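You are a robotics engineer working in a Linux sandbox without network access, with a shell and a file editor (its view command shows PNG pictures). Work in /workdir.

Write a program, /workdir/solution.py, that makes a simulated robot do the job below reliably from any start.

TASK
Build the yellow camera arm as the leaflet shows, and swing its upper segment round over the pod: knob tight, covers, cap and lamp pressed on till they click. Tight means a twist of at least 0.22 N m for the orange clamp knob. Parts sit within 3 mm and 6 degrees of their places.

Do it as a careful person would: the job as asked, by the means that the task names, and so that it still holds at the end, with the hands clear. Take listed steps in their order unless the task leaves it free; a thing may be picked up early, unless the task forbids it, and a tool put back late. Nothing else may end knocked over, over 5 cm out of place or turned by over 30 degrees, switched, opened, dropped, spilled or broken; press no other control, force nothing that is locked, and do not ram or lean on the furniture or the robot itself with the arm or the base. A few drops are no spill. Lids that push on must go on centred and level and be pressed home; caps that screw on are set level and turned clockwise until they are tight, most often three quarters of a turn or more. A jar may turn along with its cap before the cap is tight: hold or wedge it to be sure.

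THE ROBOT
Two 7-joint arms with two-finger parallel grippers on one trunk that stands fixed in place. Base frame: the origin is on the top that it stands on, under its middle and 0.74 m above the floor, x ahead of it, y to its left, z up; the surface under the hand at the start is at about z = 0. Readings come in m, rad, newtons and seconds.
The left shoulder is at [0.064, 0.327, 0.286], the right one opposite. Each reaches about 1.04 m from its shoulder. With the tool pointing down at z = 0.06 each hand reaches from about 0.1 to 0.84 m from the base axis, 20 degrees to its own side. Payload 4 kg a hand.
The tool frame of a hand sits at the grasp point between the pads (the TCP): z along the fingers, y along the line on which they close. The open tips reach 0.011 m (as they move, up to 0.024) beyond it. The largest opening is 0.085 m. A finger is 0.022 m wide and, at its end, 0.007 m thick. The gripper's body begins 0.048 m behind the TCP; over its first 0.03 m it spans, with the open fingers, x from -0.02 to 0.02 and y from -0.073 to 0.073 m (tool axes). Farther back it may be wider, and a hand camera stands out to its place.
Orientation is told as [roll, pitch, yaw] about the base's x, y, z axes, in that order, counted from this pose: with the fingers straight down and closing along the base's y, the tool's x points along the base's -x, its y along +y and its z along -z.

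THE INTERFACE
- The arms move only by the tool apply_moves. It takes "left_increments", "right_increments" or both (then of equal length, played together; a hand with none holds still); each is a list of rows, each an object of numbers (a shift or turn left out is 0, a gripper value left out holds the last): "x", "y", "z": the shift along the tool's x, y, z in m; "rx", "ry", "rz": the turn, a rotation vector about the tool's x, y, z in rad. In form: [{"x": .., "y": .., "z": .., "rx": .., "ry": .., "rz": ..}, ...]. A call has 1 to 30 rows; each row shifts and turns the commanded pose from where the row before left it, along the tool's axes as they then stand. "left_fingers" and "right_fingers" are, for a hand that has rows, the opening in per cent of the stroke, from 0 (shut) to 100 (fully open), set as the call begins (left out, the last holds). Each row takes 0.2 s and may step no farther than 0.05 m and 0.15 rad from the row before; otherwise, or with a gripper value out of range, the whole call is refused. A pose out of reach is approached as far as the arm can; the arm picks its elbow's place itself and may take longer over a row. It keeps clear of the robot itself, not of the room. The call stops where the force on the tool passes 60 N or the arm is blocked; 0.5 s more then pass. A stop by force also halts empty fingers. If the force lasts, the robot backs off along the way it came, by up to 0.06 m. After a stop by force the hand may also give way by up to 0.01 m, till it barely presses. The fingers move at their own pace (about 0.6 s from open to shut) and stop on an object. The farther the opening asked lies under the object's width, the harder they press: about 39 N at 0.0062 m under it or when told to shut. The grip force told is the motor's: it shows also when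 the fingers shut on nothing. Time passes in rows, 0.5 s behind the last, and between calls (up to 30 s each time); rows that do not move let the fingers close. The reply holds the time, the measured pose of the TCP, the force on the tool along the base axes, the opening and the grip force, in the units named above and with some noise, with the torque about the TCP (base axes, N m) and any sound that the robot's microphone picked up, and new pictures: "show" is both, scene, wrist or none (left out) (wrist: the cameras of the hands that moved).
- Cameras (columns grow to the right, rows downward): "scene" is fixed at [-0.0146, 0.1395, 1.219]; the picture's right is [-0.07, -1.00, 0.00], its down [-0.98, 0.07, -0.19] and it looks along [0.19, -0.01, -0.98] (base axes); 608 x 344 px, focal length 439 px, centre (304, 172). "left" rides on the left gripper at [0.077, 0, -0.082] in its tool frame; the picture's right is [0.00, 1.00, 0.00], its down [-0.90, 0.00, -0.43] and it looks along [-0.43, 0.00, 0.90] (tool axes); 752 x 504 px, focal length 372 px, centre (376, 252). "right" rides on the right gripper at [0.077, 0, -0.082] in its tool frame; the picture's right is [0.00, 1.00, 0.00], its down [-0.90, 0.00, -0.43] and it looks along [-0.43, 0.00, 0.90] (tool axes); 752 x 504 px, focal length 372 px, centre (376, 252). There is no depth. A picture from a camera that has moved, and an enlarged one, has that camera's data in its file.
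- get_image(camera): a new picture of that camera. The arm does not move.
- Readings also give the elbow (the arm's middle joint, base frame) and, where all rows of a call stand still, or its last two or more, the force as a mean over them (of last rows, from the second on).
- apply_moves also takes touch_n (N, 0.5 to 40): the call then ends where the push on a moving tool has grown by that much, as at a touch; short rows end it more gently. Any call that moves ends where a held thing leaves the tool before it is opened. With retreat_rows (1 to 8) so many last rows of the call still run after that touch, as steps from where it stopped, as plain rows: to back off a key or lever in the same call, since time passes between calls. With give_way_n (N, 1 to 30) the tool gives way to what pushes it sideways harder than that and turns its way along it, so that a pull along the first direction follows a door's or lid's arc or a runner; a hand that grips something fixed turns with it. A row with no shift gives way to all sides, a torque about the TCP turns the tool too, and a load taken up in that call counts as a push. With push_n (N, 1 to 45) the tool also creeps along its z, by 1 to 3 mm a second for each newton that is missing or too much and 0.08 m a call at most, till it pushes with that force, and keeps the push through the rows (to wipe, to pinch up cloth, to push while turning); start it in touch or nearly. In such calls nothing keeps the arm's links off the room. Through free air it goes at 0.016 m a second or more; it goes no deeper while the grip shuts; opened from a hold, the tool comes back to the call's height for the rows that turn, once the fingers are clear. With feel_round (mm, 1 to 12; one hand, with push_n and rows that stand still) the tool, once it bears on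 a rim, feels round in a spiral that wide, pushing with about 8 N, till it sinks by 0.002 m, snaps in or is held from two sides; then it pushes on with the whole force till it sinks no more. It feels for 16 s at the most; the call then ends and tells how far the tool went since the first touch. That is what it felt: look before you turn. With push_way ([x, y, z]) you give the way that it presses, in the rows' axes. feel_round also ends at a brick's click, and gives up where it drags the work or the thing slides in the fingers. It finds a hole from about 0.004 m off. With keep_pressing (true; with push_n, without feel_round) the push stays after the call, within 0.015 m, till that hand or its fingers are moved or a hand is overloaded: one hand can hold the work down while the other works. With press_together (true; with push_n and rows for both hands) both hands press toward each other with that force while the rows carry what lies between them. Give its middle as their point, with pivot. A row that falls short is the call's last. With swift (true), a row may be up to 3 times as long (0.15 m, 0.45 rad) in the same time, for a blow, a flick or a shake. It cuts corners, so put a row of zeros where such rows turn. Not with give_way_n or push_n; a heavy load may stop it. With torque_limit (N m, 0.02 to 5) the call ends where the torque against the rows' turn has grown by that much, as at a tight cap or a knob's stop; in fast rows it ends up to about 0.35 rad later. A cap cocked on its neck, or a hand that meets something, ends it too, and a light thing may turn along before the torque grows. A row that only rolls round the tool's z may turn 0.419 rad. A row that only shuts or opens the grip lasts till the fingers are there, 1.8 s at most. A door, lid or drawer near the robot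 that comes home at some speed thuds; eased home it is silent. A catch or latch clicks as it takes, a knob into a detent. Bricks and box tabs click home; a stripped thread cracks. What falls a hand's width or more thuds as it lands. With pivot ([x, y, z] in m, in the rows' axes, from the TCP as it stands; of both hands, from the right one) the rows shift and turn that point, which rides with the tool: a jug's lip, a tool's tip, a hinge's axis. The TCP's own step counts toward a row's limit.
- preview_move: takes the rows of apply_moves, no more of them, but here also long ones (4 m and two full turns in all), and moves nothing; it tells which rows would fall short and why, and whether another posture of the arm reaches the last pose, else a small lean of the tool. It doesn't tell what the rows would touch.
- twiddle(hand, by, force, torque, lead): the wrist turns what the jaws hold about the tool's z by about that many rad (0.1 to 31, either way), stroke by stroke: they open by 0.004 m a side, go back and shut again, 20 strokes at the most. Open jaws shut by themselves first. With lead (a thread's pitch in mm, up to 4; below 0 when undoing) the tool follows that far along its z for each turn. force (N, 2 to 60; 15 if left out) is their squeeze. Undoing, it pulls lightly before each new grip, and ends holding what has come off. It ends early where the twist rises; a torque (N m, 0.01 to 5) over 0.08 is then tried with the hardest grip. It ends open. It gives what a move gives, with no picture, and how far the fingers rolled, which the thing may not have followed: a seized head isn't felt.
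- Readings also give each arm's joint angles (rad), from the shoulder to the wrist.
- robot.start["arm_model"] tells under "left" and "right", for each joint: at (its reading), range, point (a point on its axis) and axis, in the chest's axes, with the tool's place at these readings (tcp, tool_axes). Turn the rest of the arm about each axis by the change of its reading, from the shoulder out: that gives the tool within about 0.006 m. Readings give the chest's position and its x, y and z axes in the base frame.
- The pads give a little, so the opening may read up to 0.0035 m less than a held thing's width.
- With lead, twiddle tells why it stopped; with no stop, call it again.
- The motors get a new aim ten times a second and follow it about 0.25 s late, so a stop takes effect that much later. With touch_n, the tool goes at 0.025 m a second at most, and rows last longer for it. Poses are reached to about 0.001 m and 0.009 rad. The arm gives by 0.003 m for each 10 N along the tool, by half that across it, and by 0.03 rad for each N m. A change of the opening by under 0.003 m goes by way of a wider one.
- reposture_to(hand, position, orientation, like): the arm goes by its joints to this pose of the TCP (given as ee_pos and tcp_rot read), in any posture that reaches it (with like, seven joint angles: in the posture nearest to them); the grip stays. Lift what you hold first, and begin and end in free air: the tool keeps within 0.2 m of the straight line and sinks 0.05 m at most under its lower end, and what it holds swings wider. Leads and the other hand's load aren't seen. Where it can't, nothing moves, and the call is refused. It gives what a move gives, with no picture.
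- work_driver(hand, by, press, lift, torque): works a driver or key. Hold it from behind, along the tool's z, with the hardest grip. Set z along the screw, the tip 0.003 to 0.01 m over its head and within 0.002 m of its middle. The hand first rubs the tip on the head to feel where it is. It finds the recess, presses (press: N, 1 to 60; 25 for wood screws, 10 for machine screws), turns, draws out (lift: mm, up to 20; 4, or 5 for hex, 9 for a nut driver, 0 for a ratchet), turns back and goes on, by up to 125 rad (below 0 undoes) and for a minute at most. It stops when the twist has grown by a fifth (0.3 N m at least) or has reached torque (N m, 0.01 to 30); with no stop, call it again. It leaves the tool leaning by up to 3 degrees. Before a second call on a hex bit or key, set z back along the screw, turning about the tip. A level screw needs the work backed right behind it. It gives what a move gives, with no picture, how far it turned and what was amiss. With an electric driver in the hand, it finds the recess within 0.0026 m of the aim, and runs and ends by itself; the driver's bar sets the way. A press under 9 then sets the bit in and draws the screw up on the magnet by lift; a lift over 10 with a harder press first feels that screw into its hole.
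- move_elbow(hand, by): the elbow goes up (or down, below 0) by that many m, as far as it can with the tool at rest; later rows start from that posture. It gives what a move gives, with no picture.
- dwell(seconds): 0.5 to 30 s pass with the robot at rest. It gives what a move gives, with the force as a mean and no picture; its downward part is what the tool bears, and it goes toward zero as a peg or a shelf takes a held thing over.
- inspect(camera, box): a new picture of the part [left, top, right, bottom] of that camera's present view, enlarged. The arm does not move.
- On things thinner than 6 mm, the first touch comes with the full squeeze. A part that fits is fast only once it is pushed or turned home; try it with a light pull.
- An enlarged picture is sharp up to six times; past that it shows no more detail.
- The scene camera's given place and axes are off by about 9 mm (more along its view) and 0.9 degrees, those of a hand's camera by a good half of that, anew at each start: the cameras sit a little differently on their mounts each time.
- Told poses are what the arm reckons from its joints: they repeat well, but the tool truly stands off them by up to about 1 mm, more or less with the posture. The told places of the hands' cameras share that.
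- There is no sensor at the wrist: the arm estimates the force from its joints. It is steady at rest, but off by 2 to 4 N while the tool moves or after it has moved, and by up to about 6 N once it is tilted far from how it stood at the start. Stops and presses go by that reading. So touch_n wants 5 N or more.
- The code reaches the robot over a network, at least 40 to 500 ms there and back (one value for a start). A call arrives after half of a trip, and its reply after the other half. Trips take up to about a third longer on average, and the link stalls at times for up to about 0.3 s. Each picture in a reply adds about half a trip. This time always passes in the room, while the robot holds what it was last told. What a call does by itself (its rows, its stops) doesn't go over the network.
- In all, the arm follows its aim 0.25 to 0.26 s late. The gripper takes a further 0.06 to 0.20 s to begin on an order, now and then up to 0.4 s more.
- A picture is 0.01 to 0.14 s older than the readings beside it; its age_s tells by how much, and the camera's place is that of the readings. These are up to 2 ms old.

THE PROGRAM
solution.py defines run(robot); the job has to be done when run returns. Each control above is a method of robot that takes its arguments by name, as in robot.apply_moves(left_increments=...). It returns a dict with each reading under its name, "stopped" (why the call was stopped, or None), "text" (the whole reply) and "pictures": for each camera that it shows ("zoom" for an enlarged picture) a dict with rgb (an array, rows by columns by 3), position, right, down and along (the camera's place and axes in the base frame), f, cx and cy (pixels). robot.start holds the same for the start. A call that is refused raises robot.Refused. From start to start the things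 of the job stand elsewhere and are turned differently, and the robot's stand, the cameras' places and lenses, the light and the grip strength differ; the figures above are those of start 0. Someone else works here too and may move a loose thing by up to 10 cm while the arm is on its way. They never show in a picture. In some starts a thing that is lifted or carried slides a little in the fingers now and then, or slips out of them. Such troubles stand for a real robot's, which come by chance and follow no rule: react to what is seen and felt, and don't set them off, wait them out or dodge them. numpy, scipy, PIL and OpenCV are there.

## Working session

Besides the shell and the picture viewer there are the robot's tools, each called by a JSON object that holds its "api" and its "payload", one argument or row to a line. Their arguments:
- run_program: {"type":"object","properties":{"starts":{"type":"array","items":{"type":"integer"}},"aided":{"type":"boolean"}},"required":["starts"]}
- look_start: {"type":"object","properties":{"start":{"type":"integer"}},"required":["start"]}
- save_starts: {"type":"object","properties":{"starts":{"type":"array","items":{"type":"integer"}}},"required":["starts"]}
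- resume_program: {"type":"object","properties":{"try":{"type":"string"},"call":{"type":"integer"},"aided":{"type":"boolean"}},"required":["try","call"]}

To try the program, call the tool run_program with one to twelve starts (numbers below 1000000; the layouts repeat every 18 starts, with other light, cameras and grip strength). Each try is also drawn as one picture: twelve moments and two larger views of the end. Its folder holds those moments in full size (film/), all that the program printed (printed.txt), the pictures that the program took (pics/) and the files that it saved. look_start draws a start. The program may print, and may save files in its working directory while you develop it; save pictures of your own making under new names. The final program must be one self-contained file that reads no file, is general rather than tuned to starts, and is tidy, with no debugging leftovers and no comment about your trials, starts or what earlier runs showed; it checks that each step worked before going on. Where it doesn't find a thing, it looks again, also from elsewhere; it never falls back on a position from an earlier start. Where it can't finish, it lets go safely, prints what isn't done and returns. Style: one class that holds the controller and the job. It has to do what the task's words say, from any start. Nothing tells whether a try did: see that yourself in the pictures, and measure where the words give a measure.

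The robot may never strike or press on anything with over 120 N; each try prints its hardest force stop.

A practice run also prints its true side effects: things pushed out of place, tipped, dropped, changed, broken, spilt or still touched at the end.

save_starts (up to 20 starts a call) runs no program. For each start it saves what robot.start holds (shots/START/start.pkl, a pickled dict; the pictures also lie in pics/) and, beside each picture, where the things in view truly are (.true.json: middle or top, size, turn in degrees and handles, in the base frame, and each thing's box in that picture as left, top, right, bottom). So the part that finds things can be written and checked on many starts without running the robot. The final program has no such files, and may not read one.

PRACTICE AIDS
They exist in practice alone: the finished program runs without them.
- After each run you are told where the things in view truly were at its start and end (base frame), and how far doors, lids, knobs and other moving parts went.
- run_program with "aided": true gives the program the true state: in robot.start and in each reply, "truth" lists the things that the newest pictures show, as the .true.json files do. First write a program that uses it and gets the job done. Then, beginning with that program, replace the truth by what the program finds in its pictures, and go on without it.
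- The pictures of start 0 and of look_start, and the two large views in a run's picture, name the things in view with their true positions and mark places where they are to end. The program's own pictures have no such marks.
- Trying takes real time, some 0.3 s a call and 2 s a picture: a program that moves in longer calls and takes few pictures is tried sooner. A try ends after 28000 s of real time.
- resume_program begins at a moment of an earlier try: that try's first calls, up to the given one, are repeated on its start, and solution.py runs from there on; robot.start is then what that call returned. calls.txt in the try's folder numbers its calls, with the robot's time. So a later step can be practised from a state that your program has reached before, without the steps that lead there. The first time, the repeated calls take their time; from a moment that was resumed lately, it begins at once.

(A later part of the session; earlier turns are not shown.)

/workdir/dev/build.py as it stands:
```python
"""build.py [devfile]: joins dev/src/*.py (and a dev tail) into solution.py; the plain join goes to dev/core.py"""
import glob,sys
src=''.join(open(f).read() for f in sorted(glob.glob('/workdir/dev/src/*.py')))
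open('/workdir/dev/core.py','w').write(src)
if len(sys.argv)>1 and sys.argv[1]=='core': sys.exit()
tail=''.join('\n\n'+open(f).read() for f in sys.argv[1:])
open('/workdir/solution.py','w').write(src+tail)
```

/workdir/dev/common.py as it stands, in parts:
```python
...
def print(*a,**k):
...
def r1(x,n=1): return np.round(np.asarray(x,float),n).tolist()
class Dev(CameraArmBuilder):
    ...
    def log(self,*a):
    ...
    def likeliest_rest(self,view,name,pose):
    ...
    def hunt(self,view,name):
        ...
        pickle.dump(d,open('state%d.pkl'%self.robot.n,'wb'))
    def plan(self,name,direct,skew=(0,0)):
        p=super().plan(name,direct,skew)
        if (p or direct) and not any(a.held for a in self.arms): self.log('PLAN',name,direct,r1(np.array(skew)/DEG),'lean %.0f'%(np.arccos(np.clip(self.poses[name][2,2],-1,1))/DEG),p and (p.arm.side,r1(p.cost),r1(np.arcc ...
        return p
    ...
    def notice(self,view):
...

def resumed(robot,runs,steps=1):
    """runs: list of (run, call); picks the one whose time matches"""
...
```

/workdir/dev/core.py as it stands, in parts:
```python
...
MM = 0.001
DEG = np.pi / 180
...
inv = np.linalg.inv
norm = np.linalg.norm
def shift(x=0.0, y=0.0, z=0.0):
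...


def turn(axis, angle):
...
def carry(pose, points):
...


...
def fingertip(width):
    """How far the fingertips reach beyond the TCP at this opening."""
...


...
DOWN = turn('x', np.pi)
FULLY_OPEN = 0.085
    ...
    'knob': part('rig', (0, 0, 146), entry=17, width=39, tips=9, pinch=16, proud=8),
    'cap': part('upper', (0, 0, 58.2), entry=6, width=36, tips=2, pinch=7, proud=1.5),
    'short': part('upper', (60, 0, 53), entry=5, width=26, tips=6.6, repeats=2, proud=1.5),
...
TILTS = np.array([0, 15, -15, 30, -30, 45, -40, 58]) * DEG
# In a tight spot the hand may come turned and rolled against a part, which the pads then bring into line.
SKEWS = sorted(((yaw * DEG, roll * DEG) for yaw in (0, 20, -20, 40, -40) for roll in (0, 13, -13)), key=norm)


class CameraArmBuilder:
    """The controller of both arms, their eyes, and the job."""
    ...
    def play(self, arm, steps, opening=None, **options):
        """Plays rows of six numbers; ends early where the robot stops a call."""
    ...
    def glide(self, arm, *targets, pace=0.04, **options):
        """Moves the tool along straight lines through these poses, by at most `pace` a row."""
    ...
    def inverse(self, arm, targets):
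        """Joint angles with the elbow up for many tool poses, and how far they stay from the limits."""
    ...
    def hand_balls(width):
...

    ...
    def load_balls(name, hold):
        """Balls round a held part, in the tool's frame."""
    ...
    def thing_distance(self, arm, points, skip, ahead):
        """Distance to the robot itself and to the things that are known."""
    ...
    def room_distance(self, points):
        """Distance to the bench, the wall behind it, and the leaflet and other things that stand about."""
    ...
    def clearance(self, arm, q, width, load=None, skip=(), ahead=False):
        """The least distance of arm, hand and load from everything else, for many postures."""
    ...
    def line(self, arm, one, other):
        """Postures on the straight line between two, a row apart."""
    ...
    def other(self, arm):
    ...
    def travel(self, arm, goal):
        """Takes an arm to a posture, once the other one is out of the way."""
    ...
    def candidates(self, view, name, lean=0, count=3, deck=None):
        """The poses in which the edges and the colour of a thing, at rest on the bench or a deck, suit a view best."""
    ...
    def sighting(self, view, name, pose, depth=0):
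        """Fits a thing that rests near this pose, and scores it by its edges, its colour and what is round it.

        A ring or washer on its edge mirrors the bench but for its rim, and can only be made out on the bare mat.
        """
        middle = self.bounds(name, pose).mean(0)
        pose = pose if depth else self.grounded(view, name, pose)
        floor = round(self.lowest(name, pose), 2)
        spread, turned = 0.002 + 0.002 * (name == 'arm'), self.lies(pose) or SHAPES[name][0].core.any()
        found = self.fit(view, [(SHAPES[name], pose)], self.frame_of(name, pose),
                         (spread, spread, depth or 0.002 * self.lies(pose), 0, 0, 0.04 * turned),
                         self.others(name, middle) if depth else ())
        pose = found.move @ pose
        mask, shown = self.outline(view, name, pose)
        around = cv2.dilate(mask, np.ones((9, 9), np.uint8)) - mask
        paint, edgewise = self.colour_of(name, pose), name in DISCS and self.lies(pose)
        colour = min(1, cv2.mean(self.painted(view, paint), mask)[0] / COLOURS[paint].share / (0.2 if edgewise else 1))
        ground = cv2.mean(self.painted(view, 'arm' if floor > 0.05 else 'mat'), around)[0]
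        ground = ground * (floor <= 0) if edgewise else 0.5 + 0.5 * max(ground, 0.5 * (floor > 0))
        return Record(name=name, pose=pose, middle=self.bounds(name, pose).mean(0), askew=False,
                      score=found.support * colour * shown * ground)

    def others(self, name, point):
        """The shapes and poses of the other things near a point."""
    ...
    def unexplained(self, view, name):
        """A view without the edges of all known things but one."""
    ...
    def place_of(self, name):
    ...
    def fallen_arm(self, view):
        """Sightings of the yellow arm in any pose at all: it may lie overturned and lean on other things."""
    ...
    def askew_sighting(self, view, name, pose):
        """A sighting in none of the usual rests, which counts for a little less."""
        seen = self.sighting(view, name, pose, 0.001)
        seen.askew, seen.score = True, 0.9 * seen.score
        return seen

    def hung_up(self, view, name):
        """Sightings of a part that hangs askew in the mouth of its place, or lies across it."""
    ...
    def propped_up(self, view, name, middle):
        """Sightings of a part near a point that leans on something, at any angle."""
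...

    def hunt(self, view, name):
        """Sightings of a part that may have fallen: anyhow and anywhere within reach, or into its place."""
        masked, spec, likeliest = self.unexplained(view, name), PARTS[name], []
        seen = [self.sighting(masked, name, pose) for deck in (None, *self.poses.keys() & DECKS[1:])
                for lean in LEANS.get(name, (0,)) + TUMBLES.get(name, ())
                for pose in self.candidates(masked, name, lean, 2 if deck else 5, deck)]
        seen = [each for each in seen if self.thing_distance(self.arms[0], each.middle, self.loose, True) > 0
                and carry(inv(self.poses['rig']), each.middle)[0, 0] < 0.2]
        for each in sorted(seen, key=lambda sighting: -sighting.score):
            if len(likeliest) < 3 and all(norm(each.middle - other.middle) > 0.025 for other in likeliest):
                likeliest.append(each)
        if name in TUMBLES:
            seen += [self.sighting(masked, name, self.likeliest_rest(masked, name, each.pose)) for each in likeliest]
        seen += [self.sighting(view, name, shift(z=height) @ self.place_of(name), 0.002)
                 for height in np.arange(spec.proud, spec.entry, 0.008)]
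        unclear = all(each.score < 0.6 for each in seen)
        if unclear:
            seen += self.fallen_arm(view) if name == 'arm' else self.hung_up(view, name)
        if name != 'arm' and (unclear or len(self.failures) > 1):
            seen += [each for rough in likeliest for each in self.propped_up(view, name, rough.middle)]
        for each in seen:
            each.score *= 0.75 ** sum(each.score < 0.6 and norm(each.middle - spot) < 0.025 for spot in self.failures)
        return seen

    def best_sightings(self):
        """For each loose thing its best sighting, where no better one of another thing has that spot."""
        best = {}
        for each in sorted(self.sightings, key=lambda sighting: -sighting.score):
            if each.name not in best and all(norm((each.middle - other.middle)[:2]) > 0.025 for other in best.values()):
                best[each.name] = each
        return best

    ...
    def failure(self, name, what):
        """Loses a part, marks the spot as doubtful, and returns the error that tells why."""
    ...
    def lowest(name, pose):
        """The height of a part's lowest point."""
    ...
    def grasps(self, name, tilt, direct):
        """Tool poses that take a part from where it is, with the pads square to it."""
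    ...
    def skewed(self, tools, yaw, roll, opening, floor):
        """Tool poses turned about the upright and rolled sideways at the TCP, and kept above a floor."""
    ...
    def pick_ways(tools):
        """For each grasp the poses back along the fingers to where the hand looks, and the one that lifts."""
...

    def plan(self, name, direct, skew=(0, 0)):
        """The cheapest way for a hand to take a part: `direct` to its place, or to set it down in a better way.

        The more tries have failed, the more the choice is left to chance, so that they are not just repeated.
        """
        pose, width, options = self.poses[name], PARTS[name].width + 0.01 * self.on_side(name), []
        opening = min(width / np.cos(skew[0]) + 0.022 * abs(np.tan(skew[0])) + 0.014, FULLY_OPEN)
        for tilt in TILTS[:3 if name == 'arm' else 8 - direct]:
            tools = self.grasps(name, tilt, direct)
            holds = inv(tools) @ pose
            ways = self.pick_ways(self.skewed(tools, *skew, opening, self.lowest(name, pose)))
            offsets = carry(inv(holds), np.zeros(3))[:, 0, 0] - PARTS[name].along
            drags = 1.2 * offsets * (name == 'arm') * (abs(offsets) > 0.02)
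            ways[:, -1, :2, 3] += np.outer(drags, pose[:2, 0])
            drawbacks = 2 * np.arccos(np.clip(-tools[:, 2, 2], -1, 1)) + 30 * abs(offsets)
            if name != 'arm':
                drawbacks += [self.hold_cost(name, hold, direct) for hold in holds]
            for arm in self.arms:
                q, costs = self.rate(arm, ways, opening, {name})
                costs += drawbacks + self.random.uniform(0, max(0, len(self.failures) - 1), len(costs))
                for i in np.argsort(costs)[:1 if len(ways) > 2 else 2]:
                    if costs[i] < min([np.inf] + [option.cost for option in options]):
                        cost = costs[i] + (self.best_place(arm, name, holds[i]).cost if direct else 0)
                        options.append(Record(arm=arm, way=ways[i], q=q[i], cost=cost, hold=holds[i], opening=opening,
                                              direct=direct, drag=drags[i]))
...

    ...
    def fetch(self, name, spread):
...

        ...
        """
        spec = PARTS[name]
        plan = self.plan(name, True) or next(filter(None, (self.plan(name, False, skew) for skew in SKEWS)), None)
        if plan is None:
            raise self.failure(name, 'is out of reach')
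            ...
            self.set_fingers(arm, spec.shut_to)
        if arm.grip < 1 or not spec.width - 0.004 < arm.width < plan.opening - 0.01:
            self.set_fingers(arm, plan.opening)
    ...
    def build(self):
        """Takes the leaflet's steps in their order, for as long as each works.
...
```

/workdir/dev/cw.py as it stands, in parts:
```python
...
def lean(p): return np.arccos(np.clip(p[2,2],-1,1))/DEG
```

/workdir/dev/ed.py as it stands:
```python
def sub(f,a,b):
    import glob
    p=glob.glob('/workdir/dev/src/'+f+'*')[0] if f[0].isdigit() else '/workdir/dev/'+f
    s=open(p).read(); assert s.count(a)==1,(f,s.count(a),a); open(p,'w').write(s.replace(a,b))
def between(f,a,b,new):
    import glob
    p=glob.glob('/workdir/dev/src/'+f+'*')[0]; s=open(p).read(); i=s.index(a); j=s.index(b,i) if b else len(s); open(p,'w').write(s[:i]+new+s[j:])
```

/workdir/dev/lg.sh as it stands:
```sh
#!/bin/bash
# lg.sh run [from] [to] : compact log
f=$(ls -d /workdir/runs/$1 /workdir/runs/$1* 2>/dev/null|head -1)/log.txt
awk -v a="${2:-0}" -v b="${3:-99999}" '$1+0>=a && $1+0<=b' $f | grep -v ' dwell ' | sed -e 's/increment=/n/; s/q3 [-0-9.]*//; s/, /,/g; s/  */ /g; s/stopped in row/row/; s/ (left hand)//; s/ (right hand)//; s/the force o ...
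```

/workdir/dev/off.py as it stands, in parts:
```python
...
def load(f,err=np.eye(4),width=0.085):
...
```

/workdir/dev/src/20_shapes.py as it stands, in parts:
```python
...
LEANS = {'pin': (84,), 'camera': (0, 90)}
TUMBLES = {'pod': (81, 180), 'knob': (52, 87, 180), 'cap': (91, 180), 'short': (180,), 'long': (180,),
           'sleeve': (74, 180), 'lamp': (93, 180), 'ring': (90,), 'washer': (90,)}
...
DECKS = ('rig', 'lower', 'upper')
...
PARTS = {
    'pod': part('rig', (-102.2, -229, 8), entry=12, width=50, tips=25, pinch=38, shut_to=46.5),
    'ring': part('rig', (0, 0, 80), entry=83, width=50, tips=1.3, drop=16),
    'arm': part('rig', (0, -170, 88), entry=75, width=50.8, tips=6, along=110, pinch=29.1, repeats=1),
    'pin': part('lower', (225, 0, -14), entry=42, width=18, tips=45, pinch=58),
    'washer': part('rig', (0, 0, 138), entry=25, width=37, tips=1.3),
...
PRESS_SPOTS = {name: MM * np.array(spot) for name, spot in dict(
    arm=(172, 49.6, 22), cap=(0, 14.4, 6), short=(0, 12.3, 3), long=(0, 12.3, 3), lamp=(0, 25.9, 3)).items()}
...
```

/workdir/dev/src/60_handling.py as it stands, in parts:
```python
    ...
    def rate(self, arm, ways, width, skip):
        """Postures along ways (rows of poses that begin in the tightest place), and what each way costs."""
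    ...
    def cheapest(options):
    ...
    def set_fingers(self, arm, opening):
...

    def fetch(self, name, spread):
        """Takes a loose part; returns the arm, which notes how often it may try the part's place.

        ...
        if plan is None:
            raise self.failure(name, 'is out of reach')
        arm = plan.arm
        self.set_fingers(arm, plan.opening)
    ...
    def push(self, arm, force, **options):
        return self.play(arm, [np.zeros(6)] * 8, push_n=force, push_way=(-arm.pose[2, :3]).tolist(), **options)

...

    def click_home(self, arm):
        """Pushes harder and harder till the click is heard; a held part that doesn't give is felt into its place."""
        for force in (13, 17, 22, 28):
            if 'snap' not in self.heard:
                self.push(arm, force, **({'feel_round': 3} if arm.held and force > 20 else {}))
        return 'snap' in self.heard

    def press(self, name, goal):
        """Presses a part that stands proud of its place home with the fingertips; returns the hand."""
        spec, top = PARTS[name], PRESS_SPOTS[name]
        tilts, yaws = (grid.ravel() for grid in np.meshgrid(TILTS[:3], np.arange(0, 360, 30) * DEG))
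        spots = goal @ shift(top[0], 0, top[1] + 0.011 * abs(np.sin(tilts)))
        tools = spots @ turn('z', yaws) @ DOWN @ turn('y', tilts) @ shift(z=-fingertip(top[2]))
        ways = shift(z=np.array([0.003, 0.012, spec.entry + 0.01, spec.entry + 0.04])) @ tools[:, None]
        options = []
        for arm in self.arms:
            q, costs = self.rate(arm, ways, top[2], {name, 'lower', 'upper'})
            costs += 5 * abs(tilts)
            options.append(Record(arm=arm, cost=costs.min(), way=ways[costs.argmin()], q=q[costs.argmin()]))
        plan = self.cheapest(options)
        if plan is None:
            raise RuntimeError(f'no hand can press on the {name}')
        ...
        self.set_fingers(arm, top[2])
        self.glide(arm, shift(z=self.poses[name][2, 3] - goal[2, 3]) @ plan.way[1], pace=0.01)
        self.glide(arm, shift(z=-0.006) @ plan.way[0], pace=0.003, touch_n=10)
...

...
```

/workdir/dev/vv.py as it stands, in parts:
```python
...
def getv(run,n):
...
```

View /workdir/dev/t.png

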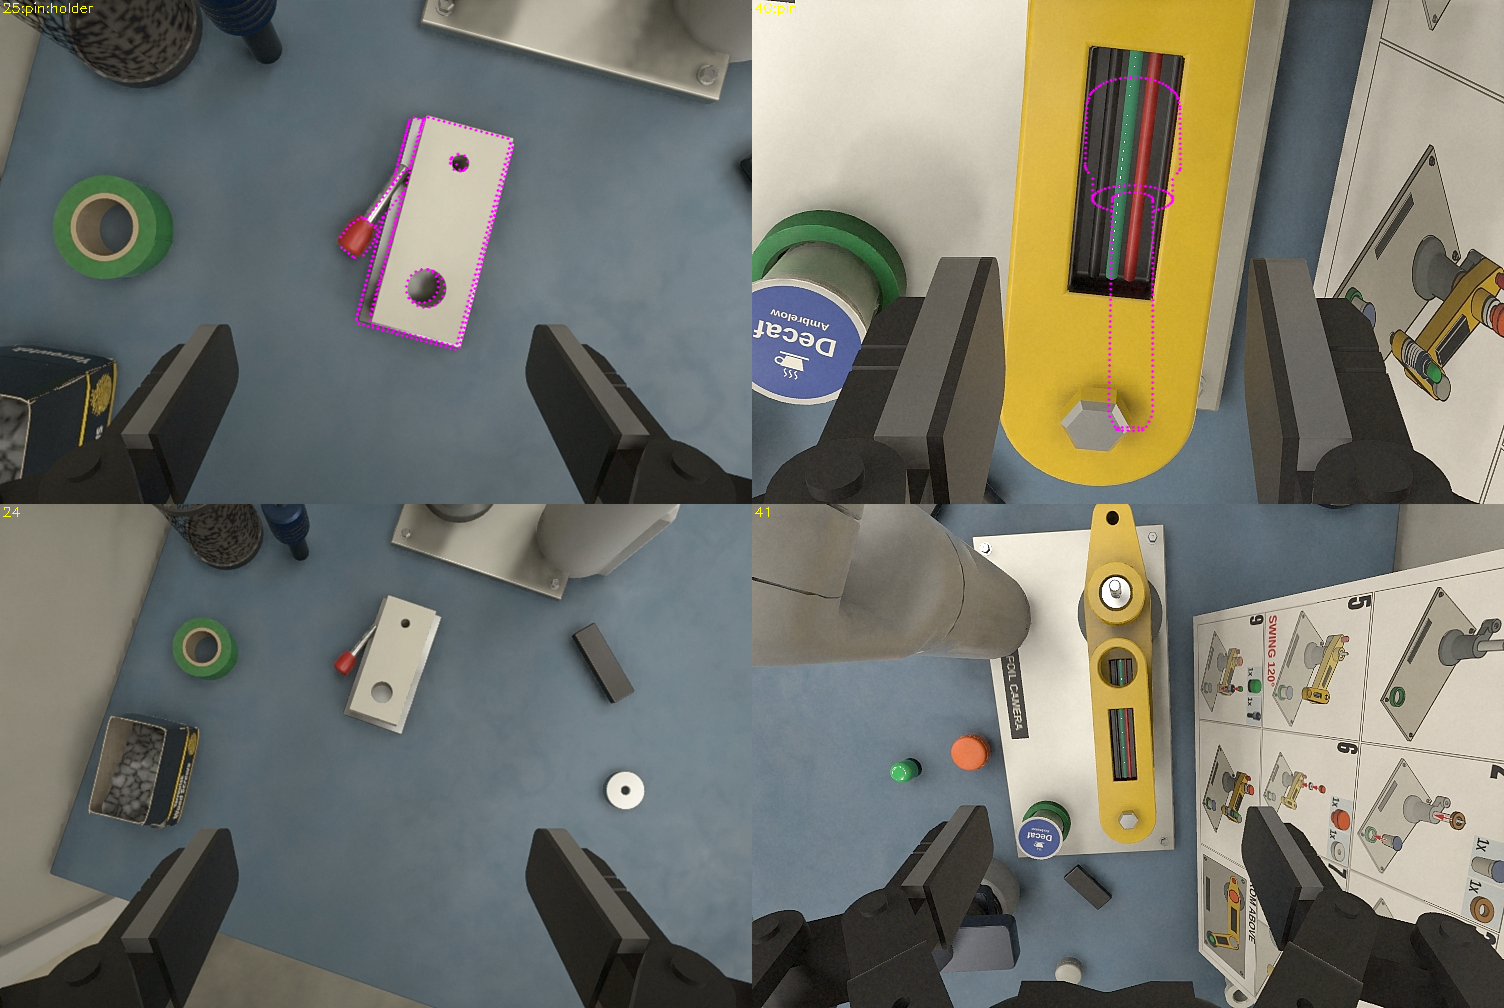

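```bash
cd /workdir/dev; cp -r src /tmp/src_041; cat > /tmp/e1.py <<'EOF'
import sys; sys.path.insert(0,'/workdir/dev')
from ed import *
sub('20',"""# In a tight spot the hand may come turned and rolled against a part, which the pads then bring into line.
SKEWS = sorted(((yaw * DEG, roll * DEG) for yaw in (0, 20, -20, 40, -40) for roll in (0, 13, -13)), key=norm)
""","""# In a tight spot the hand may come turned and rolled against a part, which the pads then bring into line, and with
# less of its opening to spare.
SKEWS = sorted(((yaw * DEG, roll * DEG) for yaw in (0, 20, -20, 40, -40) for roll in (0, 13, -13)), key=norm)
APPROACHES = [(*skew, spare * MM) for spare in (14, 7) for skew in SKEWS]
""")
sub('60',"def plan(self, name, direct, skew=(0, 0)):","def plan(self, name, direct, approach=APPROACHES[0]):")
sub('60',"""        opening = min(width / np.cos(skew[0]) + 0.022 * abs(np.tan(skew[0])) + 0.014, FULLY_OPEN)
""","""        yaw, roll, spare = approach
        opening = min(width / np.cos(yaw) + 0.022 * abs(np.tan(yaw)) + spare, FULLY_OPEN)
""")
sub('60',"self.skewed(tools, *skew, opening,","self.skewed(tools, yaw, roll, opening,")
sub('60',"""        plan = self.plan(name, True) or next(filter(None, (self.plan(name, False, skew) for skew in SKEWS)), None)
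""","""        plan = self.plan(name, True) or next(filter(None, (self.plan(name, False, way) for way in APPROACHES)), None)
""")
sub('60',"not spec.width - 0.004 < arm.width < plan.opening - 0.01:","not spec.width - 0.004 < arm.width < max(plan.opening - 0.01, spec.width + 0.003):")
sub('50',"""askew=False,
                      score=found.support * colour * shown * ground)""","""askew=False, colour=colour,
                      score=found.support * colour * shown * ground)""")
sub('50','''which counts for a little less."""
        seen = self.sighting(view, name, pose, 0.001)
        seen.askew, seen.score = True, 0.9 * seen.score''','''which counts for less, the more so where its colour is doubtful."""
        seen = self.sighting(view, name, pose, 0.001)
        seen.askew, seen.score = True, 0.9 * seen.colour * seen.score''')
sub('20',"width=36, tips=2, pinch=7","width=36, tips=3.5, pinch=7")
sub('common.py',"def plan(self,name,direct,skew=(0,0)):\n        p=super().plan(name,direct,skew)","def plan(self,name,direct,skew=APPROACHES[0]):\n        p=super().plan(name,direct,skew)")
sub('common.py',"r1(np.array(skew)/DEG)","r1(np.array(skew)/(DEG,DEG,MM))")
EOF
python3 /tmp/e1.py; python3 build.py core; cat off.py | head -40
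cat > /tmp/t1.py <<'EOF'
import sys; sys.path.insert(0,'/workdir/dev')
from cw import *
import time
d=pickle.load(open('/workdir/runs/041_start221/state151.pkl','rb'))
b=CameraArmBuilder.__new__(CameraArmBuilder); b.__dict__.update(d)
for n in (23,24,25):
    b.notice(getv('041_start221',n)); e=b.best_sightings()['pin']; print(n,e.score,e.colour,lean(e.pose),e.askew,np.round(e.middle*1000))
for a in APPROACHES:
    t=time.time(); p=b.plan('pin',False,a); print(np.round(np.array(a)/(DEG,DEG,MM)),p and (p.arm.side,round(p.cost,1),np.round(np.arccos(-p.way[0][2,2])/DEG)),'%.1f'%(time.time()-t))
pickle.dump(vars(b),open('/tmp/b221.pkl','wb'))
for n in (26,29,32,33,41,42):
    v=getv('041_start221',n); s=sorted(b.hunt(v,'pin'),key=lambda e:-e.score)[:2]; print(n,[(round(e.score,2),round(e.colour,2),round(lean(e.pose)),e.askew,np.round(e.middle*1000).tolist()) for e in s])
EOF
python3 /tmp/t1.py
```

```text
"""offline helpers"""
import os; os.environ['OMP_NUM_THREADS']=os.environ['OPENBLAS_NUM_THREADS']='1'
import sys,pickle,glob,time,os; sys.path.insert(0,'/workdir/dev')
from fake import Fake
from core import *
import core
np.set_printoptions(precision=2,suppress=True,linewidth=170)
B=CameraArmBuilder(Fake(0))
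def load(f,err=np.eye(4),width=0.085):
    p=pickle.load(open(f,'rb')) if isinstance(f,str) else f
    T=shift(*p['position']); T[:3,:3]=np.transpose([p['right'],p['down'],p['along']])
    a=Record(lens_error=err,pose=p.get('tool',T@inv(LENS)@turn('z',0)),width=p.get('width',width))
    if 'tool' not in p: a.pose=T@inv(LENS@turn('z',np.pi/2))
    v=B.view_of(a,p); v.told=T; v.width=a.width; return v
def draw(view,bodies,hiders=(),scale=1,gamma=0.75,crop=True,size=None):
    e=B.visible_edges(view,bodies,hiders,(bodies[0][1][:3,3],9))
    px=B.pixels(view,e[:,:3]); im=(255*(view.rgb/255.)**gamma).astype('u1')
    lo=np.array([0,0]);hi=np.array(im.shape[1::-1])
    if crop and len(px): lo=np.maximum(px.min(0)-12,0).astype(int); hi=np.minimum(px.max(0)+12,hi).astype(int)
    im=im[lo[1]:hi[1],lo[0]:hi[0]]
    if size: scale=min(size[0]/im.shape[1],size[1]/im.shape[0])
    im=cv2.resize(im,None,fx=scale,fy=scale,interpolation=cv2.INTER_CUBIC)
    for u,v in (px-lo+0.5)*scale-0.5: cv2.circle(im,(int(u*16),int(v*16)),12,(255,0,255),-1,cv2.LINE_AA,4)
    return im
def sheet(ims,cols,size,names=None,out='/workdir/dev/t.png'):
    W=np.zeros((size[1]*((len(ims)+cols-1)//cols),size[0]*cols,3),'u1')
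    for i,m in enumerate(ims):
        m=m[:size[1],:size[0]].copy()
        if names: cv2.putText(m,names[i],(2,12),0,0.45,(255,255,0))
        W[i//cols*size[1]:,i%cols*size[0]:][:m.shape[0],:m.shape[1]]=m
    cv2.imwrite(out,W[...,::-1])
def ortho(view,O,ex,ez,xr,zr,res,step,gamma=0.7):
    xs=np.arange(xr[0],xr[1],res); zs=np.arange(zr[1],zr[0],-res)
    P=np.asarray(O)+MM*(xs[None,:,None]*np.asarray(ex)+zs[:,None,None]*np.asarray(ez))
    im=cv2.remap(view.rgb,B.pixels(view,P).astype('f4'),None,cv2.INTER_CUBIC)
    im=(255*(im/255.)**gamma).astype(np.uint8); ov=im.copy()
    for x in np.arange(np.ceil(xr[0]/step)*step,xr[1],step):
        u=int(round((x-xr[0])/res)); cv2.line(ov,(u,0),(u,im.shape[0]),(255,0,0),1); cv2.putText(im,'%d'%round(x),(u+1,10),0,0.35,(255,255,0))
    for z in np.arange(np.ceil(zr[0]/step)*step,zr[1],step):
        v=int(round((zr[1]-z)/res)); cv2.line(ov,(0,v),(im.shape[1],v),(255,0,0),1); cv2.putText(im,'%d'%round(z),(0,v-1),0,0.35,(255,255,0))
23 0.3638054626552682 0.9667024704618689 84.0 False [256. 546.   7.]
24 0.5257071458673644 1 89.21989488454959 True [242. 527.  11.]
25 0.5257071458673644 1 89.21989488454959 True [242. 527.  11.]
[ 0.  0. 14.] None 0.0
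[ 0. 13. 14.] None 0.0
[  0. -13.  14.] None 0.0
[20.  0. 14.] None 0.0
[-20.   0.  14.] None 0.0
[20. 13. 14.] None 0.0
[ 20. -13.  14.] None 0.0
[-20.  13.  14.] None 0.0
[-20. -13.  14.] None 0.0
[40.  0. 14.] None 0.0
[-40.   0.  14.] None 0.0
[40. 13. 14.] None 0.0
[ 40. -13.  14.] None 0.0
[-40.  13.  14.] None 0.0
[-40. -13.  14.] None 0.0
[0. 0. 7.] None 0.0
[ 0. 13.  7.] None 0.0
[  0. -13.   7.] None 0.0
[20.  0.  7.] None 0.0
[-20.   0.   7.] None 0.0
[20. 13.  7.] None 0.0
[ 20. -13.   7.] None 0.0
[-20.  13.   7.] None 0.0
[-20. -13.   7.] None 0.0
[40.  0.  7.] None 0.0
[-40.   0.   7.] None 0.0
[40. 13.  7.] None 0.0
[ 40. -13.   7.] None 0.0
[-40.  13.   7.] None 0.0
[-40. -13.   7.] None 0.0
26 [(np.float64(0.45), 1, 19, True, [248.0, 540.0, 30.0]), (np.float64(0.43), 1, 21, True, [247.0, 539.0, 30.0])]
29 [(np.float64(0.36), 1, 134, True, [288.0, 207.0, 28.0]), (np.float64(0.31), 0.69, 115, True, [204.0, 210.0, 134.0])]
32 [(np.float64(0.43), 0.82, 84, False, [196.0, 227.0, 15.0]), (np.float64(0.41), 0.8, 84, False, [196.0, 206.0, 15.0])]
33 [(np.float64(0.36), 0.76, 84, False, [189.0, 235.0, 15.0]), (np.float64(0.36), 0.79, 139, True, [201.0, 204.0, 143.0])]
41 [(np.float64(0.48), 0.84, 112, True, [204.0, 208.0, 135.0]), (np.float64(0.44), 0.83, 136, True, [204.0, 211.0, 142.0])]
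42 [(np.float64(0.34), 1, 115, True, [294.0, 215.0, 20.0]), (np.float64(0.28), 0.67, 135, True, [197.0, 201.0, 143.0])]
```

```bash
cd /workdir/dev; cat > /tmp/t2.py <<'EOF'
import sys; sys.path.insert(0,'/workdir/dev')
from cw import *
b=CameraArmBuilder.__new__(CameraArmBuilder); b.__dict__.update(pickle.load(open('/tmp/b221.pkl','rb')))
name='pin'; pose=b.poses[name]; H=inv(b.poses['holder'])
print(carry(H@pose,np.array([[0,0,0],[0,0,.042],[0,0,.058],[0,0,.064]]))*1000)
for yaw,roll,spare in APPROACHES[15:]:
  opening=0.018/np.cos(yaw)+0.022*abs(np.tan(yaw))+spare; out=[]
  for tilt in TILTS:
    tools=b.grasps(name,tilt,False); ways=b.pick_ways(b.skewed(tools,yaw,roll,opening,b.lowest(name,pose))); arm=b.arms[0]
    q,slack=b.inverse(arm,ways.reshape(-1,4,4)); c=b.clearance(arm,q,opening,skip={name},ahead=True).reshape(-1,5); slack=slack.reshape(-1,5).min(1)
    balls=b.hand_balls(opening); d=(b.thing_distance(arm,carry(ways[:,0],balls[:,:3]),{name},True)-balls[:,3])
    out+=['%.1f%s(%d)'%(x*1000,'' if s>0.06 else '!',k%9 if k<36 else k) for x,s,k in zip(c.min(1),slack,d.argmin(1))]
  print(round(yaw/DEG),round(roll/DEG),' '.join(out))
EOF
python3 /tmp/t2.py
```

```text
[[ 33.04  24.56  10.58]
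 [ -5.5   41.25  11.15]
 [-20.18  47.6   11.37]
 [-25.68  49.99  11.45]]
0 0 -5.1!(3) -5.1!(3) -6.1!(3) -4.9!(2) -4.9(2) -6.1!(3) -36.6!(3) -4.6!(2) -4.6(2) -36.6!(3) -92.0!(3) -4.5!(2) -4.3(2) -81.0!(46) -92.0!(42) -50.2!(2)
0 13 -7.0(2) -4.0!(3) -7.0!(2) -3.1(3) -6.6(2) -4.8!(3) -7.0!(2) -2.4(2) -13.0(2) -65.5!(3) -56.3!(2) -2.6!(2) -29.0(2) -55.0!(46) -68.8!(42) -25.5!(2)
0 -13 -4.0!(3) -7.0(2) -4.8!(3) -6.6(2) -3.1(3) -7.0!(2) -65.5!(3) -13.0(2) -2.4(2) -9.7!(2) -205.9!(4) -43.4(2) -2.6(2) -25.0!(46) -199.4!(42) -59.4(2)
20 0 -7.0!(2) -7.0!(2) -7.0!(2) -7.0(2) -7.0(2) -7.0!(2) -7.0!(2) -7.0(2) -7.0(2) -7.0!(2) -28.1!(2) -6.3(2) -6.7(2) -30.0!(45) -52.1!(42) -5.6(2)
-20 0 -6.0!(3) -6.0!(3) -6.8!(3) -6.5!(2) -6.5(2) -6.8!(3) -55.9!(3) -6.8!(2) -6.8(2) -55.9!(3) -197.2!(3) -55.7!(2) -32.9(2) -60.5!(3) -222.8!(3) -77.0!(2)
20 13 -7.0(2) -7.0!(3) -7.0(2) -7.0!(3) -7.0(2) -7.0!(2) -7.0!(2) -6.5!(3) -7.0(2) -50.7!(45) -7.0!(2) -5.7!(3) -7.0(2) -62.4!(45) -41.8!(2) -9.0!(5)
20 -13 -7.0!(3) -7.0(2) -7.0!(2) -7.0(2) -7.0(3) -7.0(2) -50.7!(2) -7.0(2) -6.5(3) -7.0!(2) -75.8!(2) -7.0(2) -5.9(3) -14.8!(45) -61.6!(42) -11.4(2)
-20 13 -7.0(2) -5.2(3) -6.8!(2) -4.5(2) -23.8(2) -5.8!(3) -43.7!(2) -5.1(2) -32.5(2) -31.9!(3) -222.3!(2) -28.9(2) -64.8(2) -56.5!(3) -224.6!(42) -77.0(2)
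-20 -13 -5.2(3) -7.0(2) -5.8!(3) -5.7(2) -4.5(2) -6.8!(2) -32.0!(3) -32.6(2) -5.1(2) -43.7!(46) -82.0!(4) -78.5(2) -5.4(2) -92.0!(46) -185.9!(5) -105.5(2)
40 0 -7.0!(2) -7.0!(2) -7.0!(2) -7.0(2) -7.0(2) -7.0!(2) -7.0!(2) -7.0(2) -7.0(2) -7.0!(2) -7.0!(2) -7.0(2) -7.0(2) -7.0!(2) -32.4!(2) -7.0(2)
-40 0 -3.5!(2) -3.5!(2) -4.3!(3) -4.1(2) -15.3(2) -4.3!(3) -26.9!(3) -18.0!(2) -32.0(2) -26.9!(3) -54.4!(3) -90.4!(2) -67.9(2) -52.6!(3) -55.9!(4) -139.6!(2)
40 13 -5.1(2) -7.0!(2) -4.7(2) -7.0!(2) -4.7(2) -7.0!(2) -4.8(2) -7.0!(2) -4.8(2) -7.0!(2) -18.4(2) -7.0!(2) -5.2(2) -7.0!(2) -50.5!(42) -9.0!(5)
40 -13 -7.0!(2) -5.1(2) -7.0!(2) -4.7(2) -7.0(2) -4.7(2) -7.0!(2) -4.8(2) -7.0(2) -4.8(2) -12.6!(2) -5.5(2) -7.0(2) -6.6(46) -37.8!(5) -6.5(2)
-40 13 -3.5!(2) -3.1(3) -2.6!(2) -3.0(2) -25.0(0) -4.2!(3) -65.1!(2) -3.5(2) -51.5(0) -4.9!(3) -78.2!(2) -63.0(2) -97.5(1) -6.6!(3) -96.8!(8) -119.2(2)
-40 -13 -3.1(3) -3.5!(2) -4.2!(3) -3.5(0) -3.0(2) -2.6!(2) -4.9!(3) -51.5!(0) -20.8(2) -65.1!(2) -7.0!(4) -117.7!(1) -41.0(2) -88.0!(2) -18.9!(5) -160.1!(1)
```

```bash
cd /workdir/dev; cat > /tmp/e2.py <<'EOF'
import sys; sys.path.insert(0,'/workdir/dev')
from ed import *
import shutil
for f in ('20_shapes.py','60_handling.py'): shutil.copy('/tmp/src_041/'+f,'/workdir/dev/src/'+f)
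sub('common.py',"skew=APPROACHES[0]","skew=(0,0)")
sub('common.py',"r1(np.array(skew)/(DEG,DEG,MM))","r1(np.array(skew)/DEG)")
sub('20',"width=36, tips=2, pinch=7","width=36, tips=3.5, pinch=7")
sub('60',"""            raise self.failure(name, 'is out of reach')
""","""            self.draw_out(name)
            raise self.failure(name, 'was out of reach')
""")
sub('60',"""    def fetch(self, name, spread):
""","""    def hover(self, spot, width, moves, skip):
        \"\"\"Takes the hand that suits best to the last of these moves from a spot for its fingertips, if any gets there.\"\"\"
        tilts, yaws = (grid.ravel() for grid in np.meshgrid(TILTS[:3], np.arange(0, 360, 30) * DEG))
        tips = spot @ shift(z=0.011 * abs(np.sin(tilts))) @ turn('z', yaws) @ DOWN @ turn('y', tilts)
        ways, options = moves @ tips[:, None] @ shift(z=-fingertip(width)), []
        for arm in self.arms:
            q, costs = self.rate(arm, ways, width, skip)
            costs += 5 * abs(tilts)
            options.append(Record(arm=arm, cost=costs.min(), way=ways[costs.argmin()], q=q[costs.argmin()]))
        plan = self.cheapest(options)
        if plan:
            self.travel(plan.arm, plan.q[-1])
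            self.set_fingers(plan.arm, width)
        return plan

    def draw_out(self, name):
        \"\"\"Bears down on a part on the bench that has no room round it for a grip, and draws it into the open.\"\"\"
        pose, spec = self.poses[name], PARTS[name]
        balls, drags = self.load_balls(name, pose), 0.04 * turn('z', np.arange(0, 360, 15) * DEG)[:, :3, 0]
        moved = balls[:, :3] + drags[:, None]
        room = np.minimum(self.thing_distance(self.arms[0], moved, {name}, True), self.room_distance(moved + (0, 0, 0.05)))
        drag, middle = shift(*drags[(room - balls[:, 3]).min(1).argmax()]), carry(pose, np.array([spec.along, 0, spec.pinch]))[0]
        top = shift(*middle[:2], -self.lowest(name, DOWN @ pose))
        moves = np.array([shift(z=0.002), drag @ shift(z=0.005), shift(z=0.015), shift(z=0.06)])
        plan = self.lowest(name, pose) < 0.02 and self.hover(top, 0.006, moves, {name})
        if plan:
            arm = plan.arm
            self.glide(arm, plan.way[2], pace=0.015)
            self.glide(arm, shift(z=middle[2] - top[2, 3] - 0.004) @ plan.way[0], pace=0.003, touch_n=6)
            self.glide(arm, drag @ arm.pose, pace=0.004, push_n=6, push_way=(-arm.pose[2, :3]).tolist())
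            self.glide(arm, shift(z=0.06) @ arm.pose, pace=0.015)

    def fetch(self, name, spread):
""")
between('60',"    def click_home(self, arm):","        self.glide(arm, shift(z=self.poses[name][2, 3] - goal[2, 3])",'''    def click_home(self, arm):
        """Pushes harder and harder till the click is heard; a held cover that doesn't give is felt into its slot."""
        pushes = [dict(force=13), dict(force=17)]
        if arm.held is None:
            pushes += [dict(force=22), dict(force=28)]
        elif PARTS[arm.held].oblong:
            pushes += [dict(force=22, feel_round=2.5)]
        for options in pushes:
            if 'snap' not in self.heard:
                self.push(arm, **options)
        return 'snap' in self.heard

    def press(self, name, goal):
        """Presses a part that stands proud of its place home with the fingertips; returns the hand."""
        spec, (along, height, width) = PARTS[name], PRESS_SPOTS[name]
        moves = shift(z=np.array([0.003, 0.012, spec.entry + 0.01, spec.entry + 0.04]))
        plan = self.hover(goal @ shift(along, 0, height), width, moves, {name, 'lower', 'upper'})
        if plan is None:
            raise RuntimeError(f'no hand can press on the {name}')
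        arm, self.troubled = plan.arm, True
''')
sub('60',"""        return self.play(arm, [np.zeros(6)] * 8, push_n=force,""","""        self.troubled |= 'feel_round' in options
        return self.play(arm, [np.zeros(6)] * 8, push_n=force,""")
between('50',"    def hunt(self, view, name):","    def best_sightings",'''    def in_the_open(self, sightings):
        """Those sightings that are neither inside a fixed thing nor far behind the plate."""
        return [each for each in sightings if self.thing_distance(self.arms[0], each.middle, self.loose, True) > 0
                and carry(inv(self.poses['rig']), each.middle)[0, 0] < 0.2]

    def hunt(self, view, name):
        """Sightings of a part that may have fallen: anyhow and anywhere within reach, or into its place."""
        masked, spec, likeliest = self.unexplained(view, name), PARTS[name], []
        seen = self.in_the_open(self.sighting(masked, name, pose) for deck in (None, *self.poses.keys() & DECKS[1:])
                                for lean in LEANS.get(name, (0,)) + TUMBLES.get(name, ())
                                for pose in self.candidates(masked, name, lean, 2 if deck else 5, deck))
        for each in sorted(seen, key=lambda sighting: -sighting.score):
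            if len(likeliest) < 3 and all(norm(each.middle - other.middle) > 0.025 for other in likeliest):
                likeliest.append(each)
        if name in TUMBLES:
            seen += [self.sighting(masked, name, self.likeliest_rest(masked, name, each.pose)) for each in likeliest]
        seen += [self.sighting(view, name, shift(z=height) @ self.place_of(name), 0.002)
                 for height in np.arange(spec.proud, spec.entry, 0.008)]
        unclear = all(each.score < 0.6 for each in seen)
        if unclear:
            seen += self.fallen_arm(view) if name == 'arm' else self.hung_up(view, name)
        if name != 'arm' and (unclear or len(self.failures) > 1):
            seen += self.in_the_open(each for rough in likeliest for each in self.propped_up(view, name, rough.middle))
        for each in seen:
            each.score *= 0.75 ** sum(each.score < 0.6 and norm(each.middle - spot) < 0.025 for spot in self.failures)
        return seen

''')
sub('50',"""self.others(name, middle) if depth else ())""","""self.others(name, middle) if name in self.last_seen else ())""")
EOF
python3 /tmp/e2.py; python3 build.py core; awk 'length>120{print FILENAME": "FNR": "length}' src/*
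cat > /tmp/t1.py <<'EOF'
import sys; sys.path.insert(0,'/workdir/dev')
from cw import *
import time
d=pickle.load(open('/workdir/runs/041_start221/state151.pkl','rb'))
b=CameraArmBuilder.__new__(CameraArmBuilder); b.__dict__.update(d)
for n in (23,24,25):
    b.notice(getv('041_start221',n)); e=b.best_sightings()['pin']; print(n,e.score,e.colour,lean(e.pose),e.askew,np.round(e.middle*1000))
for n in (26,29,32,33,41,42):
    t=time.time();v=getv('041_start221',n); s=sorted(b.hunt(v,'pin'),key=lambda e:-e.score)[:2]; print(n,[(round(e.score,2),round(e.colour,2),round(lean(e.pose)),e.askew,np.round(e.middle*1000).tolist()) for e in s],time.time()-t)
EOF
python3 /tmp/t1.py; grep -h "snap" /workdir/runs/0[34]*/log.txt | grep -o "push_n=[0-9.]*\|touch_n=[0-9.]*" | sort | uniq -c
```

```text
src/60_handling.py: 221: 122
src/60_handling.py: 240: 123
src/60_handling.py: 241: 129
23 0.3638054626552682 0.9667024704618689 84.0 False [256. 546.   7.]
24 0.5257071458673644 1 89.21989488454959 True [242. 527.  11.]
25 0.5257071458673644 1 89.21989488454959 True [242. 527.  11.]
26 [(np.float64(0.45), 1, 19, True, [248.0, 540.0, 30.0]), (np.float64(0.43), 1, 21, True, [247.0, 539.0, 30.0])] 3.257591485977173
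29 [(np.float64(0.33), 1, 88, True, [302.0, 234.0, 9.0]), (np.float64(0.28), 0.9, 135, True, [290.0, 207.0, 29.0])] 5.963483572006226
32 [(np.float64(0.29), 0.7, 127, True, [201.0, 208.0, 164.0]), (np.float64(0.27), 0.69, 157, True, [201.0, 218.0, 176.0])] 5.339805603027344
33 [(np.float64(0.3), 0.7, 154, True, [203.0, 206.0, 178.0]), (np.float64(0.28), 0.68, 136, True, [202.0, 209.0, 173.0])] 4.998331069946289
41 [(np.float64(0.38), 0.82, 135, True, [200.0, 214.0, 175.0]), (np.float64(0.35), 0.72, 61, True, [199.0, 212.0, 158.0])] 5.230366468429565
42 [(np.float64(0.37), 1, 89, True, [302.0, 232.0, 9.0]), (np.float64(0.21), 0.62, 46, True, [186.0, 201.0, 170.0])] 6.144564867019653
      3 push_n=13.0
      1 push_n=22.0
      5 touch_n=10.0
```

```bash
cd /workdir/dev; cat > /tmp/e3.py <<'EOF'
import sys; sys.path.insert(0,'/workdir/dev')
from ed import *
sub('60','''"""Takes the hand that suits best to the last of these moves from a spot for its fingertips, if any gets there."""''','''"""Plans moves of the fingertips from a spot, takes the best hand to the last one, and returns the plan."""''')
between('60',"    def draw_out(self, name):","        top = shift(*middle[:2]",'''    def draw_out(self, name):
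        """Bears down on a part on the bench that has no room round it for a grip, and draws it into the open."""
        pose, spec = self.poses[name], PARTS[name]
        balls, drags = self.load_balls(name, pose), turn('z', np.arange(0, 360, 15) * DEG)[:, :3, 0] * 0.04
        moved = balls[:, :3] + drags[:, None]
        room = self.thing_distance(self.arms[0], moved, {name}, True)
        room = np.minimum(room, self.room_distance(moved + (0, 0, 0.05))) - balls[:, 3]
        drag, middle = shift(*drags[room.min(1).argmax()]), carry(pose, np.array([spec.along, 0, spec.pinch]))[0]
''')
EOF
python3 /tmp/e3.py; cat > t_r.py <<'EOF'
def run(robot):
    b=resumed(robot,[('041_start221',151)],1)
    try: b.build(); print('left',b.to_do)
    except Exception as e:
        print('FAILED',repr(e)); b.log(traceback.format_exc())
EOF
python3 build.py common.py t_r.py; awk 'length>120{print FILENAME": "FNR": "length}' src/*
cat > /tmp/t3.py <<'EOF'
import sys; sys.path.insert(0,'/workdir/dev')
from cw import *
b=CameraArmBuilder.__new__(CameraArmBuilder); b.__dict__.update(pickle.load(open('/tmp/b221.pkl','rb')))
b.travel=lambda a,q:print('travel',a.side,q); b.set_fingers=lambda a,w:print('fing',w)
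def gl(a,*t,**k): print('glide',[np.round(x[:3,3]*1000,1) for x in t],k); a.pose=t[-1]
b.glide=gl
b.draw_out('pin'); print(b.poses['holder'][:3,3],b.poses['pin'][:3,3])
EOF
python3 /tmp/t3.py
```

```text
travel left [-1.11  0.4   0.    2.18 -0.33  0.73  2.42]
fing 0.006
glide [array([249.3, 556.7,  61.9])] {'pace': 0.015}
glide [array([249.3, 556.7,  35.8])] {'pace': 0.003, 'touch_n': 6}
glide [array([289.3, 556.7,  35.8])] {'pace': 0.004, 'push_n': 6, 'push_way': [-0.25881904510252074, -1.2246467991473532e-16, 0.9659258262890683]}
glide [array([289.3, 556.7,  95.8])] {'pace': 0.015}
[0.2  0.53 0.  ] [0.23 0.5  0.01]
```

{"api": "resume_program", "payload": {
  "try": "041_start221",
  "call": 151,
  "aided": true
}}

```text
start 221: the program ran to its end; ended at 449 s after 62 calls; force stops 0; side effects: none; picture: runs/042_start221/film.png
truly, at the start (base frame, m): bronze thrust ring middle [0.209, 0.704, 0.004], turned -139.0 degrees; yellow jointed arm middle [-0.17, -0.003, 0.025], turned -80.0 degrees; red locating pin middle [0.294, 0.611, 0.007], turned -8.0 degrees; test pod middle [0.23, -0.173, 0.022], turned 153.0 degrees; thick washer middle [-0.075, 0.577, 0.004], turned 51.0 degrees; nylon sleeve middle [0.327, -0.155, 0.015], turned -162.0 degrees; round camera middle [0.341, 0.444, 0.044], turned 152.0 degrees; orange clamp knob middle [0.023, 0.184, 0.014], turned -121.0 degrees; long cable cover middle [-0.008, 0.456, 0.007], turned 139.0 degrees; short cable cover middle [0.139, 0.001, 0.007], turned 130.0 degrees; grey elbow cap middle [0.103, -0.127, 0.008], turned 13.0 degrees; green signal lamp middle [-0.058, 0.166, 0.013], turned -165.0 degrees; pen pot middle [0.425, 0.45, 0.049], turned -90.0 degrees; leaflet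 middle [0.374, 0.105, 0.133], turned -90.0 degrees; insulating tape middle [0.4, 0.58, 0.01], turned -90.0 degrees; parts holder middle [0.205, 0.53, 0.013], turned -90.0 degrees
truly, at the end (base frame, m): yellow jointed arm middle [0.2, 0.257, 0.113], turned -90.0 degrees; red locating pin middle [0.199, 0.375, 0.107], turned -78.0 degrees; test pod middle [0.098, 0.092, 0.03], turned 168.0 degrees; thick washer middle [-0.075, 0.577, 0.004], turned 51.0 degrees; nylon sleeve middle [0.327, -0.155, 0.015], turned -162.0 degrees; round camera middle [0.341, 0.444, 0.044], turned 152.0 degrees; orange clamp knob middle [0.023, 0.184, 0.014], turned -121.0 degrees; long cable cover middle [-0.008, 0.456, 0.007], turned 139.0 degrees; short cable cover middle [0.139, 0.001, 0.007], turned 130.0 degrees; grey elbow cap middle [0.103, -0.127, 0.008], turned 13.0 degrees; green signal lamp middle [-0.058, 0.166, 0.013], turned -165.0 degrees; camera arm upper segment middle [0.163, 0.127, 0.135], turned to 120.1 degrees (shut 0.0, open 120.0); leaflet middle [0.374, 0.105, 0.133], turned -90.0 degrees
truly, parts that move: camera arm upper segment turns from 0 (shut) to 120 (open) degrees: 0 at the start, 0 to 120.1 on the way, 120.1 at the end
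Trouble: the pin was out of reach.
left []
```

```bash
cd /workdir/dev; ./lg.sh 042_start221 | grep -v "repos\|SEEN" | cut -c1-200 | head -50
```

```text
 319.7 ===== pin #151
 324.6 #152 apply r n18 p [135.5,-67.6,387.9] w28.0 g0 F [-1.9,0.0,1.1] 
 330.2 #153 apply r n21 p [349.8,-32.1,1069.7] w28.0 g0 F [-1.3,1.9,5.5] 
 331.9 #154 apply l n5 p [386.1,64.7,1028.1] w85.1 g0 F [-3.6,-1.8,5.8] 
 334.9 #155 apply l n12 p [171.1,-1.2,652.0] w85.1 g0 F [-1.1,-1.0,0.8] 
 343.0 #158 apply l n4 p [281.8,632.6,311.0] w85.1 g0 F [0.1,0.7,1.7] 
 344.1 VIEW 23 left zoom 1.0
 349.1 #161 apply l n3 p [174.2,662.7,311.0] w85.1 g0 F [-0.4,-0.8,1.0] 
 350.2 VIEW 24 left zoom 1.0
 355.6 #164 apply l n5 p [228.1,582.9,139.6] w85.1 g0 F [0.4,-0.6,1.8] 
 356.7 VIEW 25 left zoom 1.0
 356.7 PLAN pin True [0.0,0.0] lean 91 None
 363.6 #167 apply l n3 p [250.2,554.9,100.8] w85.1 g0 F [-0.1,0.0,0.7] 
 365.2 #168 apply l n1 fingers=7.06 p [250.1,555.0,100.9] w6.7 g0 F [-0.2,0.5,0.5] 
 366.3 #169 apply l n3 p [250.7,554.8,56.9] w6.7 g0 F [-1.7,0.2,1.1] 
 368.4 #170 apply l n9 touch_n=6.0 p [251.1,555.7,39.8] w6.7 g0 F [-0.8,0.1,1.3] STOP row 8: touch
 370.9 #171 apply l n10 push_n=6.0 p [291.0,556.9,41.8] w6.7 g0 F [-1.6,1.6,6.6] 
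 372.5 #172 apply l n5 p [290.6,555.3,100.5] w6.7 g0 F [-1.2,0.4,1.5] 
 372.5 LOSE pin
 372.5 PRINT Trouble: the pin was out of reach.
 372.5 ===== pin #172
 374.5 #173 apply l n7 p [206.0,591.0,310.3] w6.7 g0 F [-1.9,0.6,1.2] 
 376.0 #174 apply l n1 fingers=100.0 p [206.1,591.4,310.3] w85.1 g0 F [-1.7,2.8,0.8] 
 377.1 VIEW 26 left zoom 1.0
 381.0 #177 apply l n5 p [232.5,567.9,138.5] w85.1 g0 F [-2.1,-1.5,2.7] 
 382.0 VIEW 27 left zoom 3.2
 382.0 fit pin [-0.4,-2.6,-0.4,0.0,0.1,3.1] sup 0.61 n 175 err [-1.2,-0.9,-0.4] tilt 84
 382.0 PLAN pin True [0.0,0.0] lean 84 ('left',3.8,15.0)
 383.6 #180 apply l n1 fingers=37.65 p [232.4,567.9,138.9] w31.6 g0 F [-3.3,-1.1,2.1] 
 385.8 #181 apply l n8 p [284.5,565.0,99.3] w31.6 g0 F [-0.2,0.4,0.9] 
 386.8 VIEW 28 left zoom 2.6
 386.8 fit pin [0.6,-0.4,-1.3,0.0,0.6,0.3] sup 0.63 n 176 err [-0.7,-0.4,-1.0] tilt 84
 387.9 #184 apply l n2 p [279.8,552.4,46.0] w31.6 g0 F [0.0,1.0,0.2] 
 389.3 #185 apply l n4 touch_n=8.0 p [278.5,546.9,27.4] w31.6 g0 F [-0.5,2.2,0.8] 
 390.4 #186 apply l n1 fingers=0.0 p [278.4,547.0,27.3] w17.6 g20 F [-0.6,2.0,-0.3] 
 391.8 #187 apply l n4 p [278.0,547.3,88.2] w17.6 g21 F [-0.1,-0.6,0.0] 
 402.9 #189 apply l n2 p [202.3,384.1,213.1] w17.6 g21 F [1.1,-0.3,2.0] 
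 404.0 VIEW 29 left zoom 1.2
 404.0 fit pin [0.2,-0.0,0.4,-0.0,-0.4,0.1] sup 0.73 n 130 err [-1.2,0.4,-0.8] tilt 1
 404.0 fit lower [-0.8,1.8,0.3,0.0,0.0,-0.1] sup 0.62 n 471 
 405.3 #192 apply l n3 p [202.7,393.2,184.7] w17.6 g22 F [-0.3,-1.6,0.9] 
 409.7 #193 apply l n18 touch_n=10.0 p [202.9,392.6,137.7] w17.6 g20 F [0.7,-1.7,5.3] STOP row 18: touch
 409.7 SEAT pin 0.4 [-0.5,-0.9,0.4] tilt 69
 410.7 #194 apply l n1 fingers=32.94 p [203.2,393.8,137.3] w27.7 g0 F [1.9,-0.9,2.5] 
 412.6 #195 apply l n7 p [203.4,384.0,213.3] w27.7 g0 F [-0.5,-0.1,2.4] 
 413.7 VIEW 30 left zoom 3.2
 413.7 fit pin [1.2,0.1,0.7,0.0,0.0,0.0] sup 0.75 n 80 err [-1.3,0.5,-0.3] tilt 1
 413.7 ===== swing #197
 415.0 #198 apply r n1 fingers=65.88 p [349.8,-31.8,1069.5] w56.0 g0 F [-1.5,1.4,4.6] 
 419.6 #199 apply l n19 p [294.0,327.9,573.5] w27.7 g0 F [-2.3,0.5,2.2] 
```

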